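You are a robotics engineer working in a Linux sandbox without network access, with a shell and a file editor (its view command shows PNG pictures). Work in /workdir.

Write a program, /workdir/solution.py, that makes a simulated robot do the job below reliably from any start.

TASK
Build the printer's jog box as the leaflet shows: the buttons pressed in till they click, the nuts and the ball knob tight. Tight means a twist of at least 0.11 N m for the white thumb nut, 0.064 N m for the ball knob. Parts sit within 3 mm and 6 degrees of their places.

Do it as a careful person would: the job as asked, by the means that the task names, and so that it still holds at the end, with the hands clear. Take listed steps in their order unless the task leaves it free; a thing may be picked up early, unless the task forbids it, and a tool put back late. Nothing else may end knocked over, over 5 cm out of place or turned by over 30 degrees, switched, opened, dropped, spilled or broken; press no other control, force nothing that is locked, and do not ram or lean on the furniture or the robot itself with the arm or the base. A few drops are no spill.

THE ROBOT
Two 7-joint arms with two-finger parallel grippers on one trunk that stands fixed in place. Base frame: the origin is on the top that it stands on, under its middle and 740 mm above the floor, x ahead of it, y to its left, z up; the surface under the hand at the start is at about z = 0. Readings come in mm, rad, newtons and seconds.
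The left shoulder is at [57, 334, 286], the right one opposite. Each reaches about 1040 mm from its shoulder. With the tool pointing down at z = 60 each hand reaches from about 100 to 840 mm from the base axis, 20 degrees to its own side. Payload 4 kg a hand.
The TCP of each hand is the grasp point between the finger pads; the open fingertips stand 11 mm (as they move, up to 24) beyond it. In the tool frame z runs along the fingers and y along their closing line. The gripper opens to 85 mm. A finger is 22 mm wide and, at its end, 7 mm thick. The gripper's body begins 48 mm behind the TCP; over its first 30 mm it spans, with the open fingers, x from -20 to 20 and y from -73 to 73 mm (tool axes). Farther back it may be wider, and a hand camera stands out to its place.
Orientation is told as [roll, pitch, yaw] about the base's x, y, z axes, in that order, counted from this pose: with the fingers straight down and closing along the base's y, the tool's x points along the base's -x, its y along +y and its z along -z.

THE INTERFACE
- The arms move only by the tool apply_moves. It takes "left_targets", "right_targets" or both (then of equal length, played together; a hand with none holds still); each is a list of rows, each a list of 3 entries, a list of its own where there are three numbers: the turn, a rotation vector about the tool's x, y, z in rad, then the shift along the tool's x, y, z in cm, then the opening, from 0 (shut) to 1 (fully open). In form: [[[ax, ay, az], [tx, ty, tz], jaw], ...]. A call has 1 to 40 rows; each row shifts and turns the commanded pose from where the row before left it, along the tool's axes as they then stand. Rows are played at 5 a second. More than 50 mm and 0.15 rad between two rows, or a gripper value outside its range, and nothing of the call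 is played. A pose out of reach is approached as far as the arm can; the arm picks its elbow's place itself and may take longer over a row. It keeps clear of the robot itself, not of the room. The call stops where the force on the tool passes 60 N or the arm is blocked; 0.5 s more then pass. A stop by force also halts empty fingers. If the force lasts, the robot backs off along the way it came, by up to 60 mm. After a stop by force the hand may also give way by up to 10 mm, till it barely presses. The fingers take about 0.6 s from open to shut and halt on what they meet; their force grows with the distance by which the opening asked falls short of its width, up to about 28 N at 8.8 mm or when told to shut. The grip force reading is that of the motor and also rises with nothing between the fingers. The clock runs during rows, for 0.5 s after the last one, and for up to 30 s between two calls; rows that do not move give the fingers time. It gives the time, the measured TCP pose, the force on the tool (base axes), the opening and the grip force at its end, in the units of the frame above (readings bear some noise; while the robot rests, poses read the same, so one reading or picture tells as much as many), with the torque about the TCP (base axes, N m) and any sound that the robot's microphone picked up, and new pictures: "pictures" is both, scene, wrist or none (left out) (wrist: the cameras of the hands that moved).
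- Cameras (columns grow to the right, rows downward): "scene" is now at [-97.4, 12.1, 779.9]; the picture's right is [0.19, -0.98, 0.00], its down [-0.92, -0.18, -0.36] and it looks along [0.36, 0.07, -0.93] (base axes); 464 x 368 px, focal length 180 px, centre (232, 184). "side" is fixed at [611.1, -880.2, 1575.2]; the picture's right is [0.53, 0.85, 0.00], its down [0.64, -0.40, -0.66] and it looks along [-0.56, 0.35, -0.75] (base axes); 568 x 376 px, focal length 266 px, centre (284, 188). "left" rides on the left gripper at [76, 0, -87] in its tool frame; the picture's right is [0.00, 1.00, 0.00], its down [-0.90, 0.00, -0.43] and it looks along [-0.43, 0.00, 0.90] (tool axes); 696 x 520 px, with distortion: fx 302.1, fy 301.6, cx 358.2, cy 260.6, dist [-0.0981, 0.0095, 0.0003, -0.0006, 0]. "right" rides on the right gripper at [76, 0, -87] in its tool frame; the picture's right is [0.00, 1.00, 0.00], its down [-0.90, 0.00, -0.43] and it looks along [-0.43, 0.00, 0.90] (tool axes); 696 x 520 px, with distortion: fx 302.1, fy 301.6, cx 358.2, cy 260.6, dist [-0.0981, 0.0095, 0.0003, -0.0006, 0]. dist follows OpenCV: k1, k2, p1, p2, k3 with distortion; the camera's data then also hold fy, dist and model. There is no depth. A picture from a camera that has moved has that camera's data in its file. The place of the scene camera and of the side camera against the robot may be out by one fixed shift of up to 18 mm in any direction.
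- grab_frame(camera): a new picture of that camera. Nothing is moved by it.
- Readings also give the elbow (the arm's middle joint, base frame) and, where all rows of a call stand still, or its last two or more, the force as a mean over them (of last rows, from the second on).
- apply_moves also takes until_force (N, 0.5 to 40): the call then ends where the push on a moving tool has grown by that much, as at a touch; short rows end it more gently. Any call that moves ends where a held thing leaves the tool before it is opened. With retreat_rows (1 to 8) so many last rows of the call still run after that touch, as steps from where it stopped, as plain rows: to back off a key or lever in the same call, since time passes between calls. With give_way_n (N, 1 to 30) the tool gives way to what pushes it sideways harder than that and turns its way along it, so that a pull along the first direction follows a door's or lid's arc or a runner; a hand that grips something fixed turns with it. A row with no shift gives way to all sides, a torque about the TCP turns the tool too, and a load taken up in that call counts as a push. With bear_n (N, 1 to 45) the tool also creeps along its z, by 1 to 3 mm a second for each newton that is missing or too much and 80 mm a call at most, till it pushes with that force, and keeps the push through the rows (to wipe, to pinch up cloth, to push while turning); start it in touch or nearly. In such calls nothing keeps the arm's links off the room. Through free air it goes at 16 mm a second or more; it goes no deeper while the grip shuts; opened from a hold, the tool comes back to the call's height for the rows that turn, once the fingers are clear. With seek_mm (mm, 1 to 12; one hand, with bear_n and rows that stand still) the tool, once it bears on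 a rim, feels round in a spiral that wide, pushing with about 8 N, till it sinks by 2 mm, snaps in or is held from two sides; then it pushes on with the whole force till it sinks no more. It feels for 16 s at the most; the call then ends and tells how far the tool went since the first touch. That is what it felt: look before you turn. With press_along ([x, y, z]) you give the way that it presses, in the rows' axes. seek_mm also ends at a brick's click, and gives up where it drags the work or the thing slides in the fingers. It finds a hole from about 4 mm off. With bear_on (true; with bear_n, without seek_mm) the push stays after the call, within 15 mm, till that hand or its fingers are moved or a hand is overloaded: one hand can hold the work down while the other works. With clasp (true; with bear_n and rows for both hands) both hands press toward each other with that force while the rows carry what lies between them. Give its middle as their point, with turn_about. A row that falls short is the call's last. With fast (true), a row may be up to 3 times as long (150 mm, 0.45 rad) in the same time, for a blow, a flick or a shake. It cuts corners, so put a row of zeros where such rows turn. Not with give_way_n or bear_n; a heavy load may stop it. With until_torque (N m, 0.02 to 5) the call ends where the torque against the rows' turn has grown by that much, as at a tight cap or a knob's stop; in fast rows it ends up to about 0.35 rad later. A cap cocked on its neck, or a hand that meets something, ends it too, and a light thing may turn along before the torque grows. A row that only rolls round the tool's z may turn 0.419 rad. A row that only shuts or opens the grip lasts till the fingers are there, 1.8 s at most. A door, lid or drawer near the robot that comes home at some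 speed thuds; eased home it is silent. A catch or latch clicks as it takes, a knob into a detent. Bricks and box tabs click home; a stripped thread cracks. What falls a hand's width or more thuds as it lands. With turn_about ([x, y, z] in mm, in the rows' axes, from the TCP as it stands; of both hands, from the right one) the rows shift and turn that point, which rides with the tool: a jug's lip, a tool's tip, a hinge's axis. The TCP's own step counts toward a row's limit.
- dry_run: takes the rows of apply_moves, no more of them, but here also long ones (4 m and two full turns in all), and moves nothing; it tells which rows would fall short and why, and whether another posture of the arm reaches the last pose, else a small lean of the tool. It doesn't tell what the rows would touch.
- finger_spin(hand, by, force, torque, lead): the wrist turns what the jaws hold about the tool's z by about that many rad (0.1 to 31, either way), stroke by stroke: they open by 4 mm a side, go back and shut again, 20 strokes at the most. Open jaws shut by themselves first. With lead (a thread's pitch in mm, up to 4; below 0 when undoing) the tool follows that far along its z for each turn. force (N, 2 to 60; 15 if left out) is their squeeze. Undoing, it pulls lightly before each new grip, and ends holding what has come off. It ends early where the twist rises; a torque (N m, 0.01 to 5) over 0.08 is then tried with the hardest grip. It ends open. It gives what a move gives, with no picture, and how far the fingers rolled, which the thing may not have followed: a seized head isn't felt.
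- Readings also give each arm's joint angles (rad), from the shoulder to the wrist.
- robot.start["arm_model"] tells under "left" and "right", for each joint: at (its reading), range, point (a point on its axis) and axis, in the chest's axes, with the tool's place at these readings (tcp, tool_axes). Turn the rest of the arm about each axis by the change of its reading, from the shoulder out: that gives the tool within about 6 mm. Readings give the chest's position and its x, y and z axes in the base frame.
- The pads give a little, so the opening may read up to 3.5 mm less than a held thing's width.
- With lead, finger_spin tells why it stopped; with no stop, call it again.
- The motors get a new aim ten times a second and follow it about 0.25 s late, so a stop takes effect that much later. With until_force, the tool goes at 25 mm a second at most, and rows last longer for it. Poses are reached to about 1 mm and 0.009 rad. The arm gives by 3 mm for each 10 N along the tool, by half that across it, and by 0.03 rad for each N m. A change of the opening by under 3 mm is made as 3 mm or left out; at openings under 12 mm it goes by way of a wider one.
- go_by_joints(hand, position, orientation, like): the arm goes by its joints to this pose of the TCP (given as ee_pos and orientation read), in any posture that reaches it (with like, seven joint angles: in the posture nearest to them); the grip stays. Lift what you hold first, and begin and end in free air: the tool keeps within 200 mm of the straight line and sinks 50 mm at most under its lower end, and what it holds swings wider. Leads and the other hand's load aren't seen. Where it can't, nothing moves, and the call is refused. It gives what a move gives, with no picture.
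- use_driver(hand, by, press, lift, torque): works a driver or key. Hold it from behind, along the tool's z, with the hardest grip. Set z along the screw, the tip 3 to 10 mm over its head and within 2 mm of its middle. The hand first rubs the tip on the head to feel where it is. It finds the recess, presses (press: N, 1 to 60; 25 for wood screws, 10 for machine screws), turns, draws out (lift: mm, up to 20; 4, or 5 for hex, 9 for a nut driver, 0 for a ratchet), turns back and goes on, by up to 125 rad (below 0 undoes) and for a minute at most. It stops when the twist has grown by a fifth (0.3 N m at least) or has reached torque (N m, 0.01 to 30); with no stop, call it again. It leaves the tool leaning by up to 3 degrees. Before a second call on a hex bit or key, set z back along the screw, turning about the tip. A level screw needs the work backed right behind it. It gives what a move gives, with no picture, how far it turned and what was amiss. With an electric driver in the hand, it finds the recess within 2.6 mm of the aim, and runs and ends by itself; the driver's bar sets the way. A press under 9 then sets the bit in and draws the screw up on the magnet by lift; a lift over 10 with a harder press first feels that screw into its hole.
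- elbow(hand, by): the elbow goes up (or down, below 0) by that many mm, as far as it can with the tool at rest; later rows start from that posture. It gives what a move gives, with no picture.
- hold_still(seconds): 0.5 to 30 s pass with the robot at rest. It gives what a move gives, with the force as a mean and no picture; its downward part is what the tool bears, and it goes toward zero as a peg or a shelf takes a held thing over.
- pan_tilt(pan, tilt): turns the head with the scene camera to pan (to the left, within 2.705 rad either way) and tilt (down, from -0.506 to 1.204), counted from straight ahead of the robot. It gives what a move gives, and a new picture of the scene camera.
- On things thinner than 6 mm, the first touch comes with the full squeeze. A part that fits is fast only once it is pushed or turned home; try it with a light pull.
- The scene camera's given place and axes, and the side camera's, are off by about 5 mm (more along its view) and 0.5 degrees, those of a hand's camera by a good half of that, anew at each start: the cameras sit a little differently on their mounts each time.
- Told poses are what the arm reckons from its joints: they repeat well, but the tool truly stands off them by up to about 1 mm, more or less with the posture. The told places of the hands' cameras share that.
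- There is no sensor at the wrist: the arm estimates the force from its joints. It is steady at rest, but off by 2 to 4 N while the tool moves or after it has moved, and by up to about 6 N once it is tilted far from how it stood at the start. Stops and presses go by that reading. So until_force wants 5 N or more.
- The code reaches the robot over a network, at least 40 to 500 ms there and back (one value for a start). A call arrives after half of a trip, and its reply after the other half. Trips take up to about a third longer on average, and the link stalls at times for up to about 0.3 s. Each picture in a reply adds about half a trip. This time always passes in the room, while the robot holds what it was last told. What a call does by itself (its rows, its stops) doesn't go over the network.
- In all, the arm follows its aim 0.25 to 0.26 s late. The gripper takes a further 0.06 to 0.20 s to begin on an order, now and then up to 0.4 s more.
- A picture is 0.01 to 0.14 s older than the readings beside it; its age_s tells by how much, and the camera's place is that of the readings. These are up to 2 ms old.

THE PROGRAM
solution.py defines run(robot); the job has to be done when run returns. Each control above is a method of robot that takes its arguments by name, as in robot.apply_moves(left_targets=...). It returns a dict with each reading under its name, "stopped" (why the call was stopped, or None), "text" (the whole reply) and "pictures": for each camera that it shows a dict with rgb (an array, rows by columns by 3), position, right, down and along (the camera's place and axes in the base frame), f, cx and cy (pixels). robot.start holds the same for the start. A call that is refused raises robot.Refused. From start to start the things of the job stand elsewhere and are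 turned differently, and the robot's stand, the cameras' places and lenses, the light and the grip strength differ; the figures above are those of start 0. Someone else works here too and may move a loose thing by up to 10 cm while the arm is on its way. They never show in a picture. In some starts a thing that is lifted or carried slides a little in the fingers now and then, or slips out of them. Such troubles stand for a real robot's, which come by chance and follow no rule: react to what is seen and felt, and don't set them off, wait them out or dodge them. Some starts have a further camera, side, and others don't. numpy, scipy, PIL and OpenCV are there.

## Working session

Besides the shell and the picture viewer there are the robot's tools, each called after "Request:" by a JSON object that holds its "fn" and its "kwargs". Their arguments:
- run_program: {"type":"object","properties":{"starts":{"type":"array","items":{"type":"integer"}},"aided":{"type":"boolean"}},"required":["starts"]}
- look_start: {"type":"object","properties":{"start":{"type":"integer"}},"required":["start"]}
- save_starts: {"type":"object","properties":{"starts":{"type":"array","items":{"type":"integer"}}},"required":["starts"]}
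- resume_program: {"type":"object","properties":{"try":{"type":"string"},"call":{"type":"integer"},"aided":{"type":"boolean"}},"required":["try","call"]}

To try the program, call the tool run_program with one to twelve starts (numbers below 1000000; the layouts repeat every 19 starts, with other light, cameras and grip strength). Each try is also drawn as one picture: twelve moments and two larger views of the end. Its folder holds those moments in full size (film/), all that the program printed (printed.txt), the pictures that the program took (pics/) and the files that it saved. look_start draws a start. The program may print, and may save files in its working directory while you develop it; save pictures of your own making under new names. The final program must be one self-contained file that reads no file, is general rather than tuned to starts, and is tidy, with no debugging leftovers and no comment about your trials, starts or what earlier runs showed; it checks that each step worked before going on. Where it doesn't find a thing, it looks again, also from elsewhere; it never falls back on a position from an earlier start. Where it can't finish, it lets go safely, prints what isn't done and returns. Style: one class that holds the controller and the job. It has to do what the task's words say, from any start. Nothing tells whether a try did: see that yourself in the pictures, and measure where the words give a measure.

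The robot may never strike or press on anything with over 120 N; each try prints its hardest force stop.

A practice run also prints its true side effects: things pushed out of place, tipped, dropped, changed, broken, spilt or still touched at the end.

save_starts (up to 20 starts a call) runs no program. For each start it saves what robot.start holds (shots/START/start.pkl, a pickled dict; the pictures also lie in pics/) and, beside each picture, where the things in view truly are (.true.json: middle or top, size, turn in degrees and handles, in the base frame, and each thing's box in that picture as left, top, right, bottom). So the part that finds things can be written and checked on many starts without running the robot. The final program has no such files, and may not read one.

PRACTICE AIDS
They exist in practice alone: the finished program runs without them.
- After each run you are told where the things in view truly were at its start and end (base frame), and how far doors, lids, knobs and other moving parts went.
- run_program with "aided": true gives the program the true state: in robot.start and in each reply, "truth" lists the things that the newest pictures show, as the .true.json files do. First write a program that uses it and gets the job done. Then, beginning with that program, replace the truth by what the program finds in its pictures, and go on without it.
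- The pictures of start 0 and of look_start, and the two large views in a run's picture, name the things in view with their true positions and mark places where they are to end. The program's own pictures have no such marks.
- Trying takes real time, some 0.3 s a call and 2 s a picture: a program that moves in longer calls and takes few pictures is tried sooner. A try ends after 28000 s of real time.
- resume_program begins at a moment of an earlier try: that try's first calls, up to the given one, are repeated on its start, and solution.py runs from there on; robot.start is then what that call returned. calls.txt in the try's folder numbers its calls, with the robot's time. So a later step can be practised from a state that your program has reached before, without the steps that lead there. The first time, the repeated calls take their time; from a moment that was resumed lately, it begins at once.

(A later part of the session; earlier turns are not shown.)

```bash
cd /workdir && cat src/f_job.py
```

```text
# ---------------------------------------------------------------- the job

# Where the left hand looks at the table from: x, y, yaw, pitch. The right hand mirrors it.
STATIONS = ([(440, 210, 0.5, 0), (260, 170, 1.57, -0.1), (300, 280, 3.1, -0.1), (340, 370, 4.4, -0.2)],
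            [(300, 520, 4.6, 0), (450, 400, 2.0, 0), (450, 120, 1.2, 0), (330, 20, 3.1, -0.1), (200, 100, 3.3, -0.2)])


class JogBoxBuilder:
    """Drives one arm at a time, keeps track of what stands where, and goes through the leaflet's steps.

    A thing is a record of kind, body and pose. A held part also has a grip, the tool's pose in its
    frame, and a fitted one a seat, its pose in the case's frame. Setbacks are raised as RuntimeError.
    """

    def __init__(self, robot):
        self.robot, self.readings = robot, robot.start
        self.shapes = kit_shapes()
        self.hand, self.held = 'right', None
        self.opening = dict.fromkeys(SIDES, OPEN)
        self.mounts, self.gains = dict.fromkeys(SIDES, np.zeros(6)), {}
        self.board = self.leaflet = self.case = None
        self.loose, self.fitted, self.blanks = [], [], []

    # ------------------------------------------------------------ readings and plain moves

    def tool(self):
        axes = Rotation.from_euler('xyz', self.readings[self.hand + '_orientation']).as_matrix()
        return frame(self.readings[self.hand + '_ee_pos'], axes @ DOWN)

    def width(self):
        return self.readings[self.hand + '_grip_width']

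    def call(self, control, **arguments):
        try:
            return getattr(self.robot, control)(**arguments)
        except self.robot.Refused as refusal:
            raise RuntimeError(f'{control} was refused: {refusal}') from refusal

    def targets(self, poses):
        steps = invert(np.array([self.tool()] + poses[:-1])) @ poses
        return [[turn_between(frame(), step).tolist(), (step[:3, 3] / 10).tolist(), self.opening[self.hand] / OPEN]
                for step in steps]

    def play(self, poses, **options):
        """Plays a row for each pose. Only a call with options is meant to be stopped."""
        rows = self.targets(poses)
        for first in range(0, len(rows), 40):
            self.readings = self.call('apply_moves', **{self.hand + '_targets': rows[first:first + 40]}, **options)
            if self.held and (self.width() < KINDS[self.held.kind].width - 6 or 'left the tool' in self.readings['text']):
                self.held.pose = self.held_pose()
                self.held = None
                raise RuntimeError('the part slipped out of the fingers')
            if self.readings['stopped']:
                break
        if not options and (self.readings['stopped'] or norm((self.tool() - poses[-1])[:3, 3]) > 12):
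            raise RuntimeError(self.readings['stopped'] or 'the arm fell short')

    def move(self, goal, stride=20, **options):
        self.play(paced([self.tool(), goal], stride, eased=not options), **options)

    def back_off(self, distance):
        self.move(self.tool() @ frame(-distance * Z))

    def settle(self, goal, points=np.zeros((1, 3))):
        """Corrects the tool till these points of its frame stand where the goal has them."""
        self.move(goal)
        for _ in range(5):
            tool = self.tool()
            miss = carry(goal, points) - carry(tool, points)
            if norm(miss * [1, 1, 0.4]).max() < 0.35:
                break
            spin = turn_between(tool, goal) * (len(points) > 1)
            self.play([nudge(tool, 0.7 * miss.mean(0), 0.7 * spin, points.mean(0))])

    def lower(self, depth, force=6, stride=1.2):
        """Goes straight down till it meets something; gives how far it got."""
        start = self.tool()
        self.move(nudge(start, -depth * Z), stride, until_force=force)
        return (start - self.tool())[2, 3]

    def set_opening(self, opening):
        self.opening[self.hand] = min(opening, OPEN)
        self.play([self.tool()])

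    # ------------------------------------------------------------ getting about

    def things(self, but=None):
        everything = [self.board, self.leaflet, self.case] + self.loose + self.fitted
        return [thing for thing in everything if thing and thing is not but and thing is not self.held]

    def held_pose(self):
        return self.tool() @ invert(self.held.grip)

    def effort(self, hand, tools):
        """Cost of taking a hand to each of these poses."""
        roll, strain = posture(hand, tools)
        rolled = abs(roll - self.readings[hand + '_joint angles'][6])
        distance = norm(tools[:, :3, 3] - self.readings[hand + '_ee_pos'])
        return strain + 0.35 * rolled + distance / 400 + lean(tools) ** 2 + (hand != self.hand)

    def use(self, hand):
        if hand != self.hand:
            self.park()
            self.hand = hand

    def park(self):
        self.opening[self.hand] = OPEN
        self.travel_to_best(frame((330, 560 * SIDES[self.hand], 260), downward(YAWS)))

    def travel(self, goal, beyond=()):
        """Goes to a pose over all that is in the way; tells whether the arm can, and can go on beyond it."""
        start = self.tool()
        probes = hand_probes(self.width(), max(self.opening[self.hand], self.width()) if self.held else OPEN)
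        if self.held:
            probes = np.r_[probes, carry(invert(self.held.grip), self.held.body.skin.spots)]
        heights = widened(np.maximum(relief(self.things()), 45), 20)
        for stops in ([start, goal], [start, drawn_out(start), drawn_out(goal), goal]):
            across = sweep(self.hand, stops, self.readings[self.hand + '_joint angles'][6])
            lift = 15 - gaps(across, probes, heights)[0]
            level = (across[:, 2, 3] + lift)[lift > 0].max(initial=0)
            across[:, 2, 3] = np.maximum(across[:, 2, 3], level)
            legs = [([start, across[0]], 20), (across, 30 if self.held else 42), ([across[-1], goal], 20)]
            poses = sum((paced(path, stride) for path, stride in legs), [])
            if level < 400 and self.reaches(poses[::-(len(poses) // 36 + 1)][::-1] + list(beyond)):
                self.play(poses)
                return True
        return False

    def reaches(self, poses):
        return 'short' not in self.call('dry_run', **{self.hand + '_targets': self.targets(poses)})['text']

    def travel_to_best(self, goals, costs=0, beyond=None):
        """Goes to the cheapest of these poses that the arm can reach, if need be by way of free air; gives its index."""
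        costs = costs + self.effort(self.hand, goals)
        for _ in range(2):
            for index in candidates(goals, costs, 10):
                if self.travel(goals[index], [] if beyond is None else [beyond[index]]):
                    return index
            self.travel(frame((380, 250 * SIDES[self.hand], 260), downward(np.pi)))
        raise RuntimeError('there is no way for the arm')

    # ------------------------------------------------------------ looking

    def look(self):
        view = make_view(self.call('grab_frame', camera=self.hand)['pictures'][self.hand], self.hand, self.tool(), self.width())
        if self.hand in self.gains:
            adjust(view, self.mounts[self.hand], self.gains[self.hand])
        return view

    def unblocked(self, views, but=None):
        """The views with the other known things as blockers, and without the leaflet's drawings."""
        blockers = [(thing.body, thing.pose) for thing in self.things(but) if thing is not self.board]
        views = [changed(view, blockers=blockers, clear=view.clear.copy()) for view in views]
        for view in views:
            hide(view, self.leaflet.body.solids, self.leaflet.pose, 0)
        return views

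    def look_round(self, thing, count=2):
        """Close views of a thing from different sides."""
        place = carry(thing.pose, thing.body.middle)
        tools = sightings(place, 160 + thing.body.radius)
        eyes = carry(tools, [EYE])[:, 0]
        rays = place + np.linspace(0.2, 1, 20)[:, None] * (eyes - place)[:, None]
        hidden = (rays[..., 2] < widened(relief(self.things(but=thing)), 14)[cells(rays)]).any(1)
        tight = gaps(tools, hand_probes(OPEN), widened(relief(self.things()), 20))[0] < 15
        costs = np.where(tight, np.inf, norm(eyes - place) / 30 + 8 * hidden)
        self.use(min(SIDES, key=lambda hand: (costs + self.effort(hand, tools)).min() + norm(place - shoulder(hand)) / 150))
        self.opening[self.hand], views = OPEN, []
        for _ in range(count):
            index = self.travel_to_best(tools, costs)
            views.append(self.look())
            costs = costs + 8 * np.maximum(1 - norm(unit(eyes - place) - unit(eyes[index] - place)), 0)
        return views

    def survey(self, stations):
        """Views of the whole table, from both hands."""
        views = []
        for hand in sorted(SIDES, key=lambda hand: hand != self.hand):
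            self.use(hand)
            side, self.opening[hand] = SIDES[hand], OPEN
            for x, y, yaw, pitch in stations:
                if self.travel(frame((x, side * y, 250), downward(side * yaw, pitch))):
                    views.append(self.look())
        return views

    def thing(self, kind, pose):
        return Record(kind=kind, body=self.shapes[kind], pose=pose)

    def take_stock(self):
        """Finds everything, and the true mounts of the cameras."""
        self.use('left')
        views = self.survey(STATIONS[0])
        for hand in SIDES:
            self.gains[hand] = white_balance([view for view in views if view.hand == hand])
        for view in views:
            adjust(view, self.mounts[view.hand], self.gains[view.hand])
        self.leaflet = self.thing('leaflet', find_flat(self.shapes['leaflet'], views, 0, range(420, 620, 40), range(-300, 350, 50)))
        self.find_case(views)
        panel = self.find_panel(views)
        for hand in ('right', 'left'):
            self.calibrate(hand)
        for view in views:
            view.pose = view.told @ offset(self.mounts[view.hand])
        bare = self.unblocked(views)
        for view, thing in itertools.product(bare, (self.case, panel)):
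            hide(view, thing.body.solids, thing.pose, 2)
        x, y, _ = self.case.pose[:3, 3]
        self.board = self.thing('board', find_flat(self.shapes['board'], bare, 0, x + np.arange(-80, 81, 40), y + np.arange(-80, 81, 40)))
        self.list_parts(views)

    def find_case(self, views):
        closed = [part for part in self.fitted if part.kind == 'panel']
        body, height = (closed[0].body, BOARD_TOP + CASE_RIM) if closed else (self.shapes['case'], BOARD_TOP)
        pose = find_flat(body, self.unblocked(views, but=self.case) if not closed else views, height, range(180, 500, 40), range(-300, 320, 40))
        self.case = self.thing('case', pose)
        self.set_case(pose)

    def set_case(self, pose):
        self.case.pose = frame((*pose[:2, 3], BOARD_TOP), turn(heading(pose[:3, 0]) * Z))
        for part in self.fitted:
            part.pose = self.case.pose @ part.seat

    def find_panel(self, views):
        body = self.shapes['panel']
        heights = (REST_TOP, 5) if any(part.kind == 'panel' for part in self.loose) else (REST_TOP,)
        poses = [find_flat(body, views, height, range(120, 600, 40), range(-400, 560, 40)) for height in heights]
        panel = self.thing('panel', max(poses, key=lambda pose: likeness(body, pose, views)))
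        self.loose = [part for part in self.loose if part.kind != 'panel'] + [panel]
        return panel

    def calibrate(self, hand):
        """Turns the camera round over the case, and finds the mount for which all those views agree."""
        self.use(hand)
        place, views = self.case.pose[:3, 3], []
        rolls = np.array([-2.1, -0.7, 0.7, 2.1]) * (-1 if self.readings[hand + '_joint angles'][6] > 0 else 1)
        for roll, height in zip(rolls, (170, 120, 120, 170)):
            yaw = np.pi + heading(place - shoulder(hand)) - SIDES[hand] * roll
            if self.travel(frame(place + height * Z, downward(yaw))):
                views.append(self.look())

        def scene(numbers):
            pose = nudge(self.case.pose, numbers[6:9] * [1, 1, 0], numbers[8] * Z)
            return [(self.case.body, pose, changed(view, pose=view.told @ offset(numbers))) for view in views]

        numbers = fit(scene, [3, 3, 3, 0.005, 0.005, 0.005, 4, 4, 0.03], (14, 10, 7, 5, 3, 2, 2), most=600)
        items = scene(numbers)
        if len(views) < 3 or edge_support(self.case.body, items[0][1], [view for _, _, view in items]) < 0.25:
            raise RuntimeError('the case was not made out')
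        self.mounts[hand] = numbers[:6]
        self.set_case(items[0][1])

    def ground(self):
        """Map of the surfaces that a small part can rest on."""
        large = [thing for thing in self.things() if thing.kind in ('board', 'case', 'panel')]
        return cv2.morphologyEx(relief(large), cv2.MORPH_OPEN, np.ones((9, 9), np.uint8))

    def list_parts(self, views):
        """Makes the list of small parts that are still to be fitted anew from these views."""
        wanted = [kind for kind, _, _ in STEPS[len(self.fitted):] if kind != 'panel']
        self.loose = [part for part in self.loose if part.kind == 'panel']
        ground, views, found = self.ground(), self.unblocked(views), []
        for kind in sorted(set(wanted)):
            how, body = KINDS[kind], self.shapes[kind]
            places, strengths = blobs(views, how.paint, how.radius, ground + min(body.middle[2] + 3, 25))
            for place, strength in zip(places[:10], strengths):
                showing = views_of(place, views)
                if showing:
                    pose = recognise(body, place, tipped([0, 0.3, np.pi / 2]), showing, ground, 0.15)
                    doubts = sum(norm((blank - place)[:2]) < 25 for blank in self.blanks)
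                    score = likeness(body, pose, showing) * min(strength / 0.25, 1) / 2 ** doubts
                    found.append((score * (3 if kind == 'joystick' and score > 0.15 else 1), kind, pose))
        for score, kind, pose in sorted(found, key=lambda entry: -entry[0]):
            if score > 0.04 and kind in wanted and not self.taken(carry(pose, self.shapes[kind].middle)):
                wanted.remove(kind)
                self.loose.append(self.thing(kind, pose))

    def taken(self, place, but=None):
        """Whether a known part stands at a place."""
        covered = any(part.kind == 'panel' for part in self.fitted)
        return any(norm((carry(part.pose, part.body.middle) - place) * [1, 1, 0.5]) < KINDS[part.kind].radius + 6
                   for part in self.loose + self.fitted
                   if part is not but and part.kind != 'panel' and not (covered and part.kind in ('radio', 'battery')))

    def examine(self, part):
        """Looks at a loose part closely and puts its kind and pose right; tells whether it is there."""
        if part.kind == 'panel':
< truncated lines 289-315 >
...e = [part for part in self.loose if KINDS[part.kind].paint == KINDS[kind].paint]
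            for part in sorted(alike, key=lambda part: (part.kind != kind, norm((part.pose - self.tool())[:3, 3]))):
                if not self.examine(part):
                    self.loose = [other for other in self.loose if other is not part]
                    self.blanks.append(part.pose[:3, 3])
                elif part.kind == kind:
                    return part
            if search < 3:
                (self.find_panel if kind == 'panel' else self.list_parts)(self.survey(STATIONS[search % 2]))
        raise RuntimeError('the part is nowhere to be seen')

    # ------------------------------------------------------------ picking up and putting down

    def pick(self, part, grips, costs, rests):
        """Takes a part by the cheapest grip with which it can be set down in one of the rests; tells if there is one."""
        how, heights, tools = KINDS[part.kind], relief(self.things(but=part)), part.pose @ grips
        ways = list(itertools.product(SIDES, (14, 7)))
        room = {spare: crowding(tools, hand_probes(how.width, how.width + spare), heights) + 14 / spare for _, spare in ways}
        costs = np.concatenate([costs + room[spare] + self.effort(hand, tools) for hand, spare in ways])
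        probes, refusals = hand_probes(how.width + 7), 0
        for choice in candidates(np.tile(tools, (4, 1, 1)), costs, 150, np.repeat([0, 1], 2 * len(tools))):
            (hand, spare), index = ways[choice // len(tools)], choice % len(tools)
            ends = rests @ grips[index]
            ends = ends[posture(hand, ends)[1] < 3]
            if refusals == 10 or not len(ends) or np.isinf(crowding(ends, probes, heights)).all():
                continue
            self.use(hand)
            self.opening[hand] = how.width + spare
            rise = (carry(invert(grips[index]), part.body.corners) @ -Z).max() + fingertip(how.width)
            if self.travel(tools[index] @ frame(-min(rise + 10, 50) * Z), beyond=[tools[index]]):
                self.grasp(part, grips[index])
                return True
            refusals += 1
        return False

    def grasp(self, part, grip):
        """From just over a part: makes sure that it is still there, goes down and closes on it."""
        how, views = KINDS[part.kind], self.unblocked([self.look()], but=part)
        spread = [2, 2, 0, 0, 0, 0.05] if tilt(part.pose) < 1e-3 else [2, 2, 2, 0.05, 0.05, 0.05]
        part.pose = refine(part.body, part.pose, part.views + 2 * views, spread)
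        if likeness(part.body, part.pose, views) < 0.12:
            raise RuntimeError('the part is no longer there')
        goal = part.pose @ grip
        self.settle(goal @ frame(-8 * Z), np.array([fingertip(how.width) * Z]))
        self.move(goal, 3, until_force=8)
        if norm((self.tool() - goal)[:3, 3]) > 3:
            raise RuntimeError('the fingers met something on the way')
        self.set_opening(0)
        if not -4.5 < self.width() - how.width < 2.5:
            raise RuntimeError('the fingers did not close on the part')
        slip = (invert(goal) @ self.tool())[:3, 3] * [1, 0, 1]
        self.held, part.grip = part, grip @ frame(slip)
        self.move(nudge(self.tool(), 15 * Z), 8)

    def rests(self, part, axes=np.eye(3)):
        """Poses in which a part can be set down on the board, within easy reach, and a cost for each."""
        if part.kind == 'panel':
            return self.board.pose[None] @ frame((67, 250, REST_TOP)), np.zeros(1)
        spots = carry(self.board.pose, list(itertools.product(range(-110, 111, 22), range(-330, 331, 22), [BOARD_TOP])))
        free = (widened(relief(self.things(but=part)), 0) < BOARD_TOP + 1).astype(np.uint8)
        room = CELL * cv2.distanceTransform(free, cv2.DIST_L2, 3)[cells(spots)]
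        handy = np.any([abs(norm((spots - shoulder(hand))[:, :2]) - 460) < 170 for hand in SIDES], 0)
        costs = np.where(handy & (room > 38), np.maximum(65 - room, 0) / 10 + norm(spots - part.pose[:3, 3]) / 200, np.inf)
        best = np.argsort(costs)[:min(40, np.isfinite(costs).sum())]
        poses = centred(part.body, turn(np.outer(YAWS, Z)) @ axes, spots[best, None]).reshape(-1, 4, 4)
        return dropped(part.body, poses, self.ground()), np.repeat(costs[best], len(YAWS))

    def stand_up(self, part):
        """Sets a part that leans, lies or is hard to reach upright on the board, or at least nearer to that.

        An upturned part is laid on its side. One that cannot be turned where it lies is taken to where it can.
        """
        how = KINDS[part.kind]
        if not how.length:
            part.pose = frame(part.pose[:3, 3], turn(heading(part.pose[:3, 2]) * Z) @ turn(tilt(part.pose) * Y))
        lying = [turn(how.lying * way) for way in (Y, -Y, X, -X)[:2 + 2 * bool(how.length)]] if tilt(part.pose) > 0.7 else []
        for axes in [np.eye(3)] + lying:
            grips, costs = turning_grips(how, part.pose, axes)
            if len(grips) and self.pick(part, grips, costs, self.rests(part, axes)[0]):
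                return self.put_down(axes)
        raise RuntimeError('there is no way to take hold of the part')

    def put_down(self, axes=np.eye(3)):
        """Sets the held part down on the board with these axes; if that is not upright, where it can be turned so."""
        part, heights = self.held, relief(self.things())
        poses, costs = self.rests(part, axes)
        tools, probes = poses @ part.grip, hand_probes(self.width() + 7)
        costs = costs + crowding(nudge(tools, 2 * Z), probes, heights)
        if axes[2, 2] < 0.9:
            onward = [poses @ frame(part.body.middle, downward(spin) @ turn(pitch * Y)) @ frame(-18 * Z)
                      for spin, pitch in ((0, 0.75 * np.sign(axes[2, 0])), (np.pi, -0.75 * np.sign(axes[2, 0])))]
            costs = costs + np.min([crowding(nudge(tools, 8 * Z), probes, heights) + posture(hand, tools)[1]
                                    for tools in onward for hand in SIDES] + [np.full(len(poses), 20)], 0)
        index = self.travel_to_best(nudge(tools, 14 * Z), costs, beyond=tools)
        self.lower(self.tool()[2, 3] - tools[index, 2, 3] + 4, stride=2)
        self.release()
        self.back_off(45)

    def release(self):
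        part, part.pose, self.held = self.held, self.held_pose(), None
        self.set_opening(self.width() + 8)

    def let_go(self):
        """After a setback: sets down what the hand holds, and draws the open hand back."""
        try:
            if self.held:
                return self.put_down()
        except RuntimeError:
            if self.held:
                self.lower(self.tool()[2, 3], stride=4)
                self.release()
        self.set_opening(self.width() + 10)
        self.back_off(40)

    # ------------------------------------------------------------ fitting

    def seats(self, kind, x, y):
        """The poses in the case's frame in which a part is home, and the lowest to which the fingers can bring it."""
        how = KINDS[kind]
        spins = how.spins if kind != 'panel' else np.zeros(1)
        ledge = how.entry if how.entry in (RIB_TOP, PANEL_TOP) else 0
        return frame((x, y, how.home), turn(np.outer(spins, Z))), max(how.home, ledge - how.tips)

    def fetch(self, kind, x, y):
        """Gets a part of this kind into a hand, upright and held from above."""
        how, (seats, lowest) = KINDS[kind], self.seats(kind, x, y)
        for _ in range(4):
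            part = self.locate(kind)
            grips, rests = plain_grips(how), nudge(self.case.pose @ seats, (lowest + 2 - how.home) * Z)
            if (kind == 'panel' or tilt(part.pose) < 1e-3) and self.pick(part, grips, 0, rests):
                return part
            self.stand_up(part)
        raise RuntimeError('the part does not stay upright')

    def landmarks(self):
        """What shows where the case stands, as bodies with their poses in its frame."""
        return [(part.body, part.seat) for part in self.fitted if part.kind == 'panel'] or [(self.case.body, frame())]

    def sight_case(self, slack=1.5):
        """Finds the case, and the held part, in one new picture; gives the case's pose as this arm has it."""
        view, part = self.look(), self.held
        shaft = [other for other in self.fitted if other.kind == 'joystick' and len(self.fitted) > len(STEPS) - 3]
        view.blockers = [(other.body, other.pose) for other in self.fitted + self.loose if other is not part]
        spread = [slack, slack, 1, 0.003, 0.003, slack / 150, 0.6, 0.6]
        if part:
            view.blockers.append((part.body, self.held_pose()))
            spread += [1.5, 0.5, 0.1, 0.004, 0.02, 0.01 * bool(KINDS[part.kind].length)]

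        def scene(numbers):
            case = self.case.pose @ offset(numbers)
            items = [(body, case @ seat, view) for body, seat in self.landmarks()]
            items += [(other.body, case @ frame((*numbers[6:8], 0)) @ other.seat, view) for other in shaft]
            if part:
                items.append((part.body, view.tool @ nudge(invert(part.grip), numbers[8:11], numbers[11:], part.body.middle), view))
            return items

        numbers = fit(scene, spread, (10, 7, 5, 3, 2, 2), most=400)
        items = scene(numbers)
        if edge_support(items[0][0], items[0][1], [view]) < 0.2:
            raise RuntimeError('the case is not where it was')
        if part:
            part.grip = invert(items[-1][1]) @ view.tool
        case = self.case.pose @ offset(numbers)
        self.set_case(case)
        return nudge(self.case.pose, (case - self.case.pose)[2, 3] * Z + case[:3, :3] @ [*numbers[6:8], 0])

    def insert(self, part, x, y):
        """Brings the held part over its seat and into it, as far as the fingers can, and lets go unless it is to be screwed."""
        how, (seats, lowest) = KINDS[part.kind], self.seats(part.kind, x, y)
        clear = KINDS['ball'].entry if part.kind in ('panel', 'collar') else how.entry
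        tools = nudge(self.case.pose @ seats, (lowest + 2 - how.home) * Z) @ part.grip
        costs = crowding(tools, hand_probes(how.width + 8), relief(self.things()))
        aside = -28 * self.case.pose[:3, 0] * (part.kind == 'panel')
        seat = seats[self.travel_to_best(nudge(tools, (clear + 9 - lowest) * Z + aside), costs, beyond=tools)]
        feet = [(*stud, 0) for stud in STUDS] if part.kind == 'panel' else [(0, 0, 0)]

        def over(height):
            return nudge(case @ seat, (height - how.home) * Z) @ part.grip

        def height():
            return (invert(case) @ self.held_pose())[2, 3]

        case = self.sight_case()
        if part.kind == 'panel':
            self.move(over(clear + 8))
        for attempt in range(3):
            self.settle(over(how.entry + 3), carry(invert(part.grip), feet))
            self.lower(height() - (how.entry - 2 if how.torque else lowest) + 3, stride=max(1.2, (how.entry - lowest) / 8))
            if height() > (how.entry + lowest) / 2 and not how.torque and attempt == 2:
                self.play([self.tool()] * 2, bear_n=10, seek_mm=4)
            if height() < (how.entry + lowest) / 2 and not how.torque:
                break
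            part.grip = frame((height() - how.entry + 0.6 * bool(how.torque)) * Z) @ part.grip
            case = self.sight_case(slack=0.7)
            if how.torque and norm((self.held_pose() - case @ seat)[:2, 3]) < 0.9:
                break
            self.move(nudge(self.tool(), 3 * Z))
        else:
            raise RuntimeError('the part does not go in')
        self.loose = [other for other in self.loose if other is not part]
        self.fitted.append(part)
        part.seat = seat
        self.release() if not how.torque else setattr(self, 'held', None)
        self.set_case(self.case.pose)

    def screw(self, part):
        """With the fingers round a nut or the ball: turns it till it is tight."""
        how, turned = KINDS[part.kind], 0.0
        for _ in range(7):
            self.readings = self.call('finger_spin', hand=self.hand, by=31, force=15, torque=how.torque, lead=1)
            self.opening[self.hand] = self.width()
            if 'torque asked for' in self.readings['text']:
                return
            turned += abs(self.readings['fingers rolled'])
            height = max(how.entry - 1 - turned / (2 * np.pi), how.home) + how.tips + fingertip(how.width)
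            axes = downward(heading(-self.tool()[:3, 0]))
            self.settle(frame(carry(self.sight_case(), (*part.seat[:2, 3], height)), axes), np.array([20 * Z]))
        raise RuntimeError('it does not get tight')

    def press(self, part):
        """Presses on a fitted part with the fingertips; gives how far it stands proud of its seat, and whether it clicked."""
        how = KINDS[part.kind]
        opening = 15 if part.kind == 'collar' else 0
        spot = carry(part.pose, (-8 * (part.kind == 'panel'), 25 * (part.kind == 'panel'), how.top + fingertip(opening)))
        self.move(nudge(self.tool(), max(spot[2] + 16 - self.tool()[2, 3], 0) * Z))
        self.opening[self.hand] = opening
        goal = frame(spot + 16 * Z, downward(heading(-self.tool()[:3, 0])))
        self.set_opening(opening)
        self.move(goal)
        self.lower(self.tool()[2, 3] - spot[2] + 3 + 0.4 * how.force, how.force, stride=2)
        proud, clicked = self.tool()[2, 3] - spot[2], 'heard' in self.readings['text']
        self.move(nudge(self.tool(), 25 * Z))
        return proud, clicked

    def fasten(self, part):
        """Screws or presses a part home, and checks by touch that it is."""
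        how = KINDS[part.kind]
        if how.torque:
            self.screw(part)
        for _ in range(2):
            proud, clicked = self.press(part)
            if abs(proud) < 2 and (clicked or how.force < 20):
                return
        if not -2 < proud < 0.8:
            raise RuntimeError(f'it stands {proud:.1f} mm off its seat')

    def do_step(self, kind, x, y):
        done = len(self.fitted)
        for _ in range(6):
            try:
                part = self.fetch(kind, x, y)
                self.insert(part, x, y)
                return self.fasten(part)
            except RuntimeError as setback:
                print(f'{kind}: {setback}')
                self.loose, self.fitted = self.loose + self.fitted[done:], self.fitted[:done]
                self.let_go()
        raise RuntimeError(f'the {kind} could not be fitted')

    def build(self):
        try:
            self.take_stock()
            for step in STEPS:
                self.do_step(*step)
        except RuntimeError as setback:
            print(f'Stopped, as {setback}. Not fitted:', ', '.join(kind for kind, _, _ in STEPS[len(self.fitted):]))
        try:
            self.park()
        except RuntimeError as setback:
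            print(f'The hand is not parked: {setback}')


def run(robot):
    JogBoxBuilder(robot).build()
```

```bash
cd /workdir && sed -n 284,320p src/f_job.py; cat src/e_planning.py
```

```text
                   if part is not but and part.kind != 'panel' and not (covered and part.kind in ('radio', 'battery')))

    def examine(self, part):
        """Looks at a loose part closely and puts its kind and pose right; tells whether it is there."""
        if part.kind == 'panel':
            part.views = self.unblocked(self.look_round(part), but=part)
            part.pose = refine(part.body, part.pose, part.views, [4, 4, 2, 0.02, 0.02, 0.03], (10, 6, 4, 3, 2))
            return likeness(part.body, part.pose, part.views) > 0.25
        for count in (2, 3):
            views = self.unblocked(self.look_round(part, count), but=part)
            how, ground, expected = KINDS[part.kind], self.ground(), carry(part.pose, part.body.middle)
            places, strengths = blobs(views, how.paint, how.radius, ground + min(part.body.middle[2] + 3, 25))
            places = [expected] + [place for place in places[strengths > 0.12] if 15 < norm((place - expected)[:2]) < 140]
            rivals = {kind for kind, _, _ in STEPS[len(self.fitted):] if KINDS[kind].paint == how.paint} | {part.kind}
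            best = 0.2, None, None
            for place in [place for place in places if not self.taken(place, but=part)][:4]:
                for kind in sorted(rivals):
                    pose, score = study(self.shapes[kind], KINDS[kind], place, ground, views)
                    if score > best[0] and not self.taken(carry(pose, self.shapes[kind].middle), but=part):
                        best = score, kind, pose
                if best[0] > 0.35:
                    break
            if best[1]:
                vars(part).update(vars(self.thing(*best[1:])), views=views)
                if best[0] > 0.3 and norm(carry(part.pose, part.body.middle) - expected) < 20:
                    return True
        return bool(best[1])

    def locate(self, kind):
        """A loose part of this kind, freshly looked at."""
        for search in range(4):
            alike = [part for part in self.loose if KINDS[part.kind].paint == KINDS[kind].paint]
            for part in sorted(alike, key=lambda part: (part.kind != kind, norm((part.pose - self.tool())[:3, 3]))):
                if not self.examine(part):
                    self.loose = [other for other in self.loose if other is not part]
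                    self.blanks.append(part.pose[:3, 3])
                elif part.kind == kind:


# ---------------------------------------------------------------- reach and room

SIDES = {'left': 1, 'right': -1}
DOWN = np.diag([-1.0, 1.0, -1.0])
UPPER_ARM, FOREARM, WRIST = 421.0, 314.0, 310.0
CELL, MAP_CORNER, MAP_SIZE = 2.0, np.array([-300, -900]), np.array([650, 900])
COLUMNS = [(60, 330, 52), (60, -330, 52), (0, 0, 40), (-50, 0, 30)]


def shoulder(hand):
    return np.array([60.0, 330 * SIDES[hand], 286])


def downward(yaw, pitch=0.0):
    """Tool axes with the fingers down; a positive pitch raises the camera."""
    return turn(np.multiply.outer(yaw, Z)) @ turn(np.multiply.outer(pitch, Y)) @ DOWN


def lean(tools):
    return np.pi - tilt(tools)


def posture(hand, tools):
    """With the elbow up and a little out: the angle of the last joint, and a cost that soars near the arm's limits."""
    x, y, z = np.moveaxis(tools[..., :3, :3], -1, 0)
    span = tools[..., :3, 3] - WRIST * z - shoulder(hand)
    length, way = norm(span)[..., None], unit(span)
    along = np.minimum((length ** 2 + UPPER_ARM ** 2 - FOREARM ** 2) / (2 * length), UPPER_ARM)
    forearm = unit(span - way * along - unit(Z - way * way[..., 2:]) * np.sqrt(UPPER_ARM ** 2 - along ** 2))
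    hinge, level = np.cross(forearm, z), unit(np.cross(Z, way))
    hinge = hinge * np.sign((hinge * level).sum(-1, keepdims=True)) + 0.3 * level
    roll = wrap(SIDES[hand] * np.arctan2(-(hinge * x).sum(-1), -(hinge * y).sum(-1)) - 0.4)
    bend = np.arccos(np.clip((forearm * z).sum(-1), -1, 1))
    excess = np.array([(285 - length[..., 0]) / 15, (length[..., 0] - 650) / 25, (230 - norm(span[..., :2])) / 20,
                       -span[..., 0] / 40, (bend - 1.7) / 0.12, (abs(roll) - 2.2) / 0.35])
    strain = (np.maximum(excess, 0) ** 2).sum(0)
    return roll, np.where(strain < 6, strain, np.inf)


def cells(points):
    index = np.clip(np.round((points[..., :2] - MAP_CORNER) / CELL).astype(int), 0, MAP_SIZE - 1)
    return index[..., 0], index[..., 1]


def relief(things):
    """Map of the greatest height of the things at each place."""
    heights = np.zeros(MAP_SIZE, np.float32)
    for thing in things:
        rows, columns = (np.arange(index.min(), index.max() + 1)
                         for index in cells(carry(thing.pose, thing.body.corners)))
        grid = np.stack(np.meshgrid(rows, columns, [0], indexing='ij'), -1).reshape(-1, 3)
        starts = carry(invert(thing.pose), grid * CELL + [*MAP_CORNER, 0])
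        enter, leave = ray_depths(thing.body.solids, starts, thing.pose[2:3, :3])
        np.maximum.at(heights, (grid[:, 0], grid[:, 1]), np.where(enter < leave, leave, 0).max(0))
    return heights


def widened(heights, margin):
    """The map with everything grown sideways, and with the robot's own columns in it."""
    size = 2 * int(margin / CELL) + 1
    heights = cv2.dilate(heights, np.ones((size, size), np.uint8))
    for x, y, radius in COLUMNS:
        row, column = cells(np.array([x, y]))
        cv2.circle(heights, (int(column), int(row)), int(radius / CELL), 800, -1)
    return heights


def gaps(tools, probes, *maps):
    """For each map and tool pose, how high the lowest probe stands over it."""
    found = []
    for first in range(0, len(tools), 200):
        points = carry(tools[first:first + 200], probes)
        index = cells(points)
        found.append([(points[..., 2] - heights[index]).min(1) for heights in maps])
    return np.concatenate(found, axis=1)


def crowding(tools, probes, heights):
    """A cost that grows as the hand comes near things."""
    short = gaps(tools, probes, *(widened(heights, margin) for margin in (2, 6, 14))) < 0.5
    return np.where(short[0], np.inf, 2.0 * short[1] + 0.5 * short[2])


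def drawn_out(pose):
    """The pose moved from beside the arms' feet toward the open middle of the table."""
    way = ([380, 0, 0] - pose[:3, 3]) * [1, 1, 0]
    return nudge(pose, unit(way) * np.clip(300 - pose[0, 3], 0, norm(way)))


def sweep(hand, stops, roll):
    """Poses by way of these stops that keep the wrist off the shoulder and the last joint in range."""
    start, goal = stops[:2]
    share = np.linspace(0, 1, 60)[:, None]
    leans = [swing(-Z, pose[:3, 2]) for pose in (start, goal)]
    yaws = [heading(turn(-leaning) @ -pose[:3, 0]) for leaning, pose in zip(leans, (start, goal))]
    leanings = turn(leans[0] + share * (leans[1] - leans[0]))
    places = start[:3, 3] + share * (goal - start)[:3, 3]
    out = (places + WRIST * leanings[..., 2] - shoulder(hand)) * [1, 1, 0]
    least = np.linspace(*np.minimum(norm(out[[0, -1]]), 300), len(share))
    places += unit(out) * np.maximum(least - norm(out), 0)[:, None]

    def path(laps):
        spins = yaws[0] + share[:, 0] * (wrap(yaws[1] - yaws[0]) + 2 * np.pi * laps)
        return frame(places, leanings @ downward(spins))

    def last_roll(tools):
        return np.unwrap(np.r_[roll, posture(hand, tools)[0]])[-1]

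    best = min(map(path, (0, -1, 1)), key=lambda tools: abs(last_roll(tools)))
    return np.r_[best, sweep(hand, stops[1:], last_roll(best))] if len(stops) > 2 else best


def candidates(tools, costs, most, groups=0):
    """Indices of tool poses, cheapest first; those of a group that are much like an earlier one are put off."""
    groups = np.broadcast_to(groups, len(tools))
    for _ in range(most):
        if not np.isfinite(costs).any():
            return
        index = costs.argmin()
        yield index
        apart = norm((tools - tools[index]) * [1, 1, 1, 1 / 300]).max(1)
        costs = costs + 3 * np.maximum(1 - apart / 0.5, 0) * (groups == groups[index])
        costs[index] = np.inf


def paced(path, stride, eased=True):
    """A pose for each row along a path, with a gentle start and end."""
    path = np.asarray(path)
    axes = Rotation.from_matrix(path[:, :3, :3])
    effort = np.maximum(norm(np.diff(path[:, :3, 3], axis=0)) / stride, (axes[1:] * axes[:-1].inv()).magnitude() / 0.14)
    clock = np.r_[0, np.cumsum(effort + 1e-6)]
    beats = np.ones(int(np.ceil(clock[-1])))
    if eased and clock[-1] > 0.3:
        beats = np.r_[0.4, beats[1:], 0.45, 0.15]
    times = np.minimum(np.cumsum(beats) / beats.sum(), 1) * clock[-1]
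    places = np.stack([np.interp(times, clock, column) for column in path[:, :3, 3].T], -1)
    return list(frame(places, Slerp(clock, axes)(times).as_matrix()))


# ---------------------------------------------------------------- holding and fitting the parts

def handling(paint, radius, width, tips, band, entry, home, top, length=0, spins=24, at=(0, 0), force=8, torque=None,
             lying=np.pi / 2):
    """How a kind of part is found, held and fitted.

    It shows as a patch of this paint and radius. The pads meet it, width apart, over this band of
    height and this length to either side, the fingertips standing tips over its underside. In the
    case's frame it can catch at the height entry and ends at the height home; top is its own height
    where it is pressed.
    """
    return Record(**{**locals(), 'spins': np.arange(spins) * 2 * np.pi / spins + (np.pi / 2 if at[0] else 0)})


KINDS = {
    'joystick': handling('black', 24, 42, 17, (0, 28), RIB_TOP, CASE_FLOOR, 78, length=15, spins=4),
    'radio': handling('red', 16, 26, 4.5, (0, 9), RIB_TOP, CASE_FLOOR, 13, length=16, spins=2),
    'battery': handling('teal', 20, 34, 5.5, (5, 12), RIB_TOP, CASE_FLOOR, 17, length=14, spins=2),
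    'panel': handling('blue', 80, 14.6, 8, (5, 25), STUD_TOP, CASE_RIM, 5, length=20, spins=2, at=(57, 0)),
    'nut': handling('white', 12, 23.4, 3, (3, 13.6), STUD_TOP, PANEL_TOP, 14, torque=0.155),
    'stop button': handling('red', 15, 30.8, 16, (29, 37.5), PANEL_TOP, 32.7, 40.5, force=30, lying=1.45),
    'collar': handling('black', 14, 32, 2, (0, 8), 76, PANEL_TOP, 12),
    'ball': handling('orange', 16, 33.6, 6, (12, 17), 82, 76, 31.2, torque=0.09, lying=None),
    **{paint + ' button': handling(paint, 14, 28, 11.5, (18.5, 23.3), PANEL_TOP, 32.7, 28.6, force=30, lying=1.46)
       for paint in ('white', 'green', 'yellow', 'black')}}
STEPS = ([(kind, 0, y) for kind, (y, _, _) in BAYS.items()] + [('panel', 0, 0)] + [('nut', x, y) for x, y in STUDS]
         + HOLES + [(kind, 0, BAYS['joystick'][0]) for kind in ('collar', 'ball')])


def plain_grips(how):
    """Tool poses in a part's own frame, straight from above."""
    return frame((*how.at, how.tips + fingertip(how.width)), downward(how.spins))


def leaning_grips(how):
    """Tool poses in a part's own frame, from all sides, with how far inside the pads' rim they meet it."""
    spin, pitch, aside, depth = np.array(list(itertools.product(
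        how.spins, np.radians(np.arange(-150, 151, 10)), (-6, 0, 6), np.arange(-4, 15, 2)))).T
    tip, middle = fingertip(how.width), np.mean(how.band)
    grips = frame((0, 0, middle), downward(spin, pitch)) @ frame(np.c_[aside, 0 * aside, depth - tip])
    along, up = (values.ravel() for values in np.meshgrid(np.linspace(-1, 1, 7) * how.length, np.linspace(*how.band, 5)))
    met = frame(axes=turn(np.outer(spin, Z)))
    x, _, z = np.moveaxis(carry(invert(grips) @ met, np.c_[along, 0 * along, up]), -1, 0)
    hold = np.minimum(11 - abs(x), tip - z).max(1)
    return grips[hold > 3], hold[hold > 3]


def turning_grips(how, pose, axes):
    """Grips by which a part can be taken as it lies and set down with these axes, and a cost for each."""
    grips, hold = leaning_grips(how)
    starts, ends = pose @ grips, frame(axes=axes) @ grips
    usable = np.all([lean(tools) < np.where(tools[:, 2, 0] > 0, 1.1, 0.8) for tools in (starts, ends)], 0)
    costs = 0.5 * np.maximum(8 - hold, 0) + 2 * lean(ends) ** 2 + 6 * abs(starts[:, 2, 1])
    usable &= abs(starts[:, 2, 1]) < 0.5
    return grips[usable], costs[usable]


def sightings(place, distance):
    """Tool poses whose camera has a place in the part of its picture that the fingers leave free."""
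    yaw, pitch, ray, scale = np.array(list(itertools.product(
        np.arange(16) * np.pi / 8, (0, -0.4, 0.4), range(5), (1, 1.35)))).T
    rays = unit(np.array([[-0.2, 0.62, 1], [-0.2, -0.62, 1], [-0.5, 0, 1], [0.1, 0.3, 1], [0.1, -0.3, 1]]))
    offsets = EYE + rays[ray.astype(int)] * (distance * scale)[:, None]
    return frame(place, downward(yaw, pitch)) @ frame(-offsets)
```

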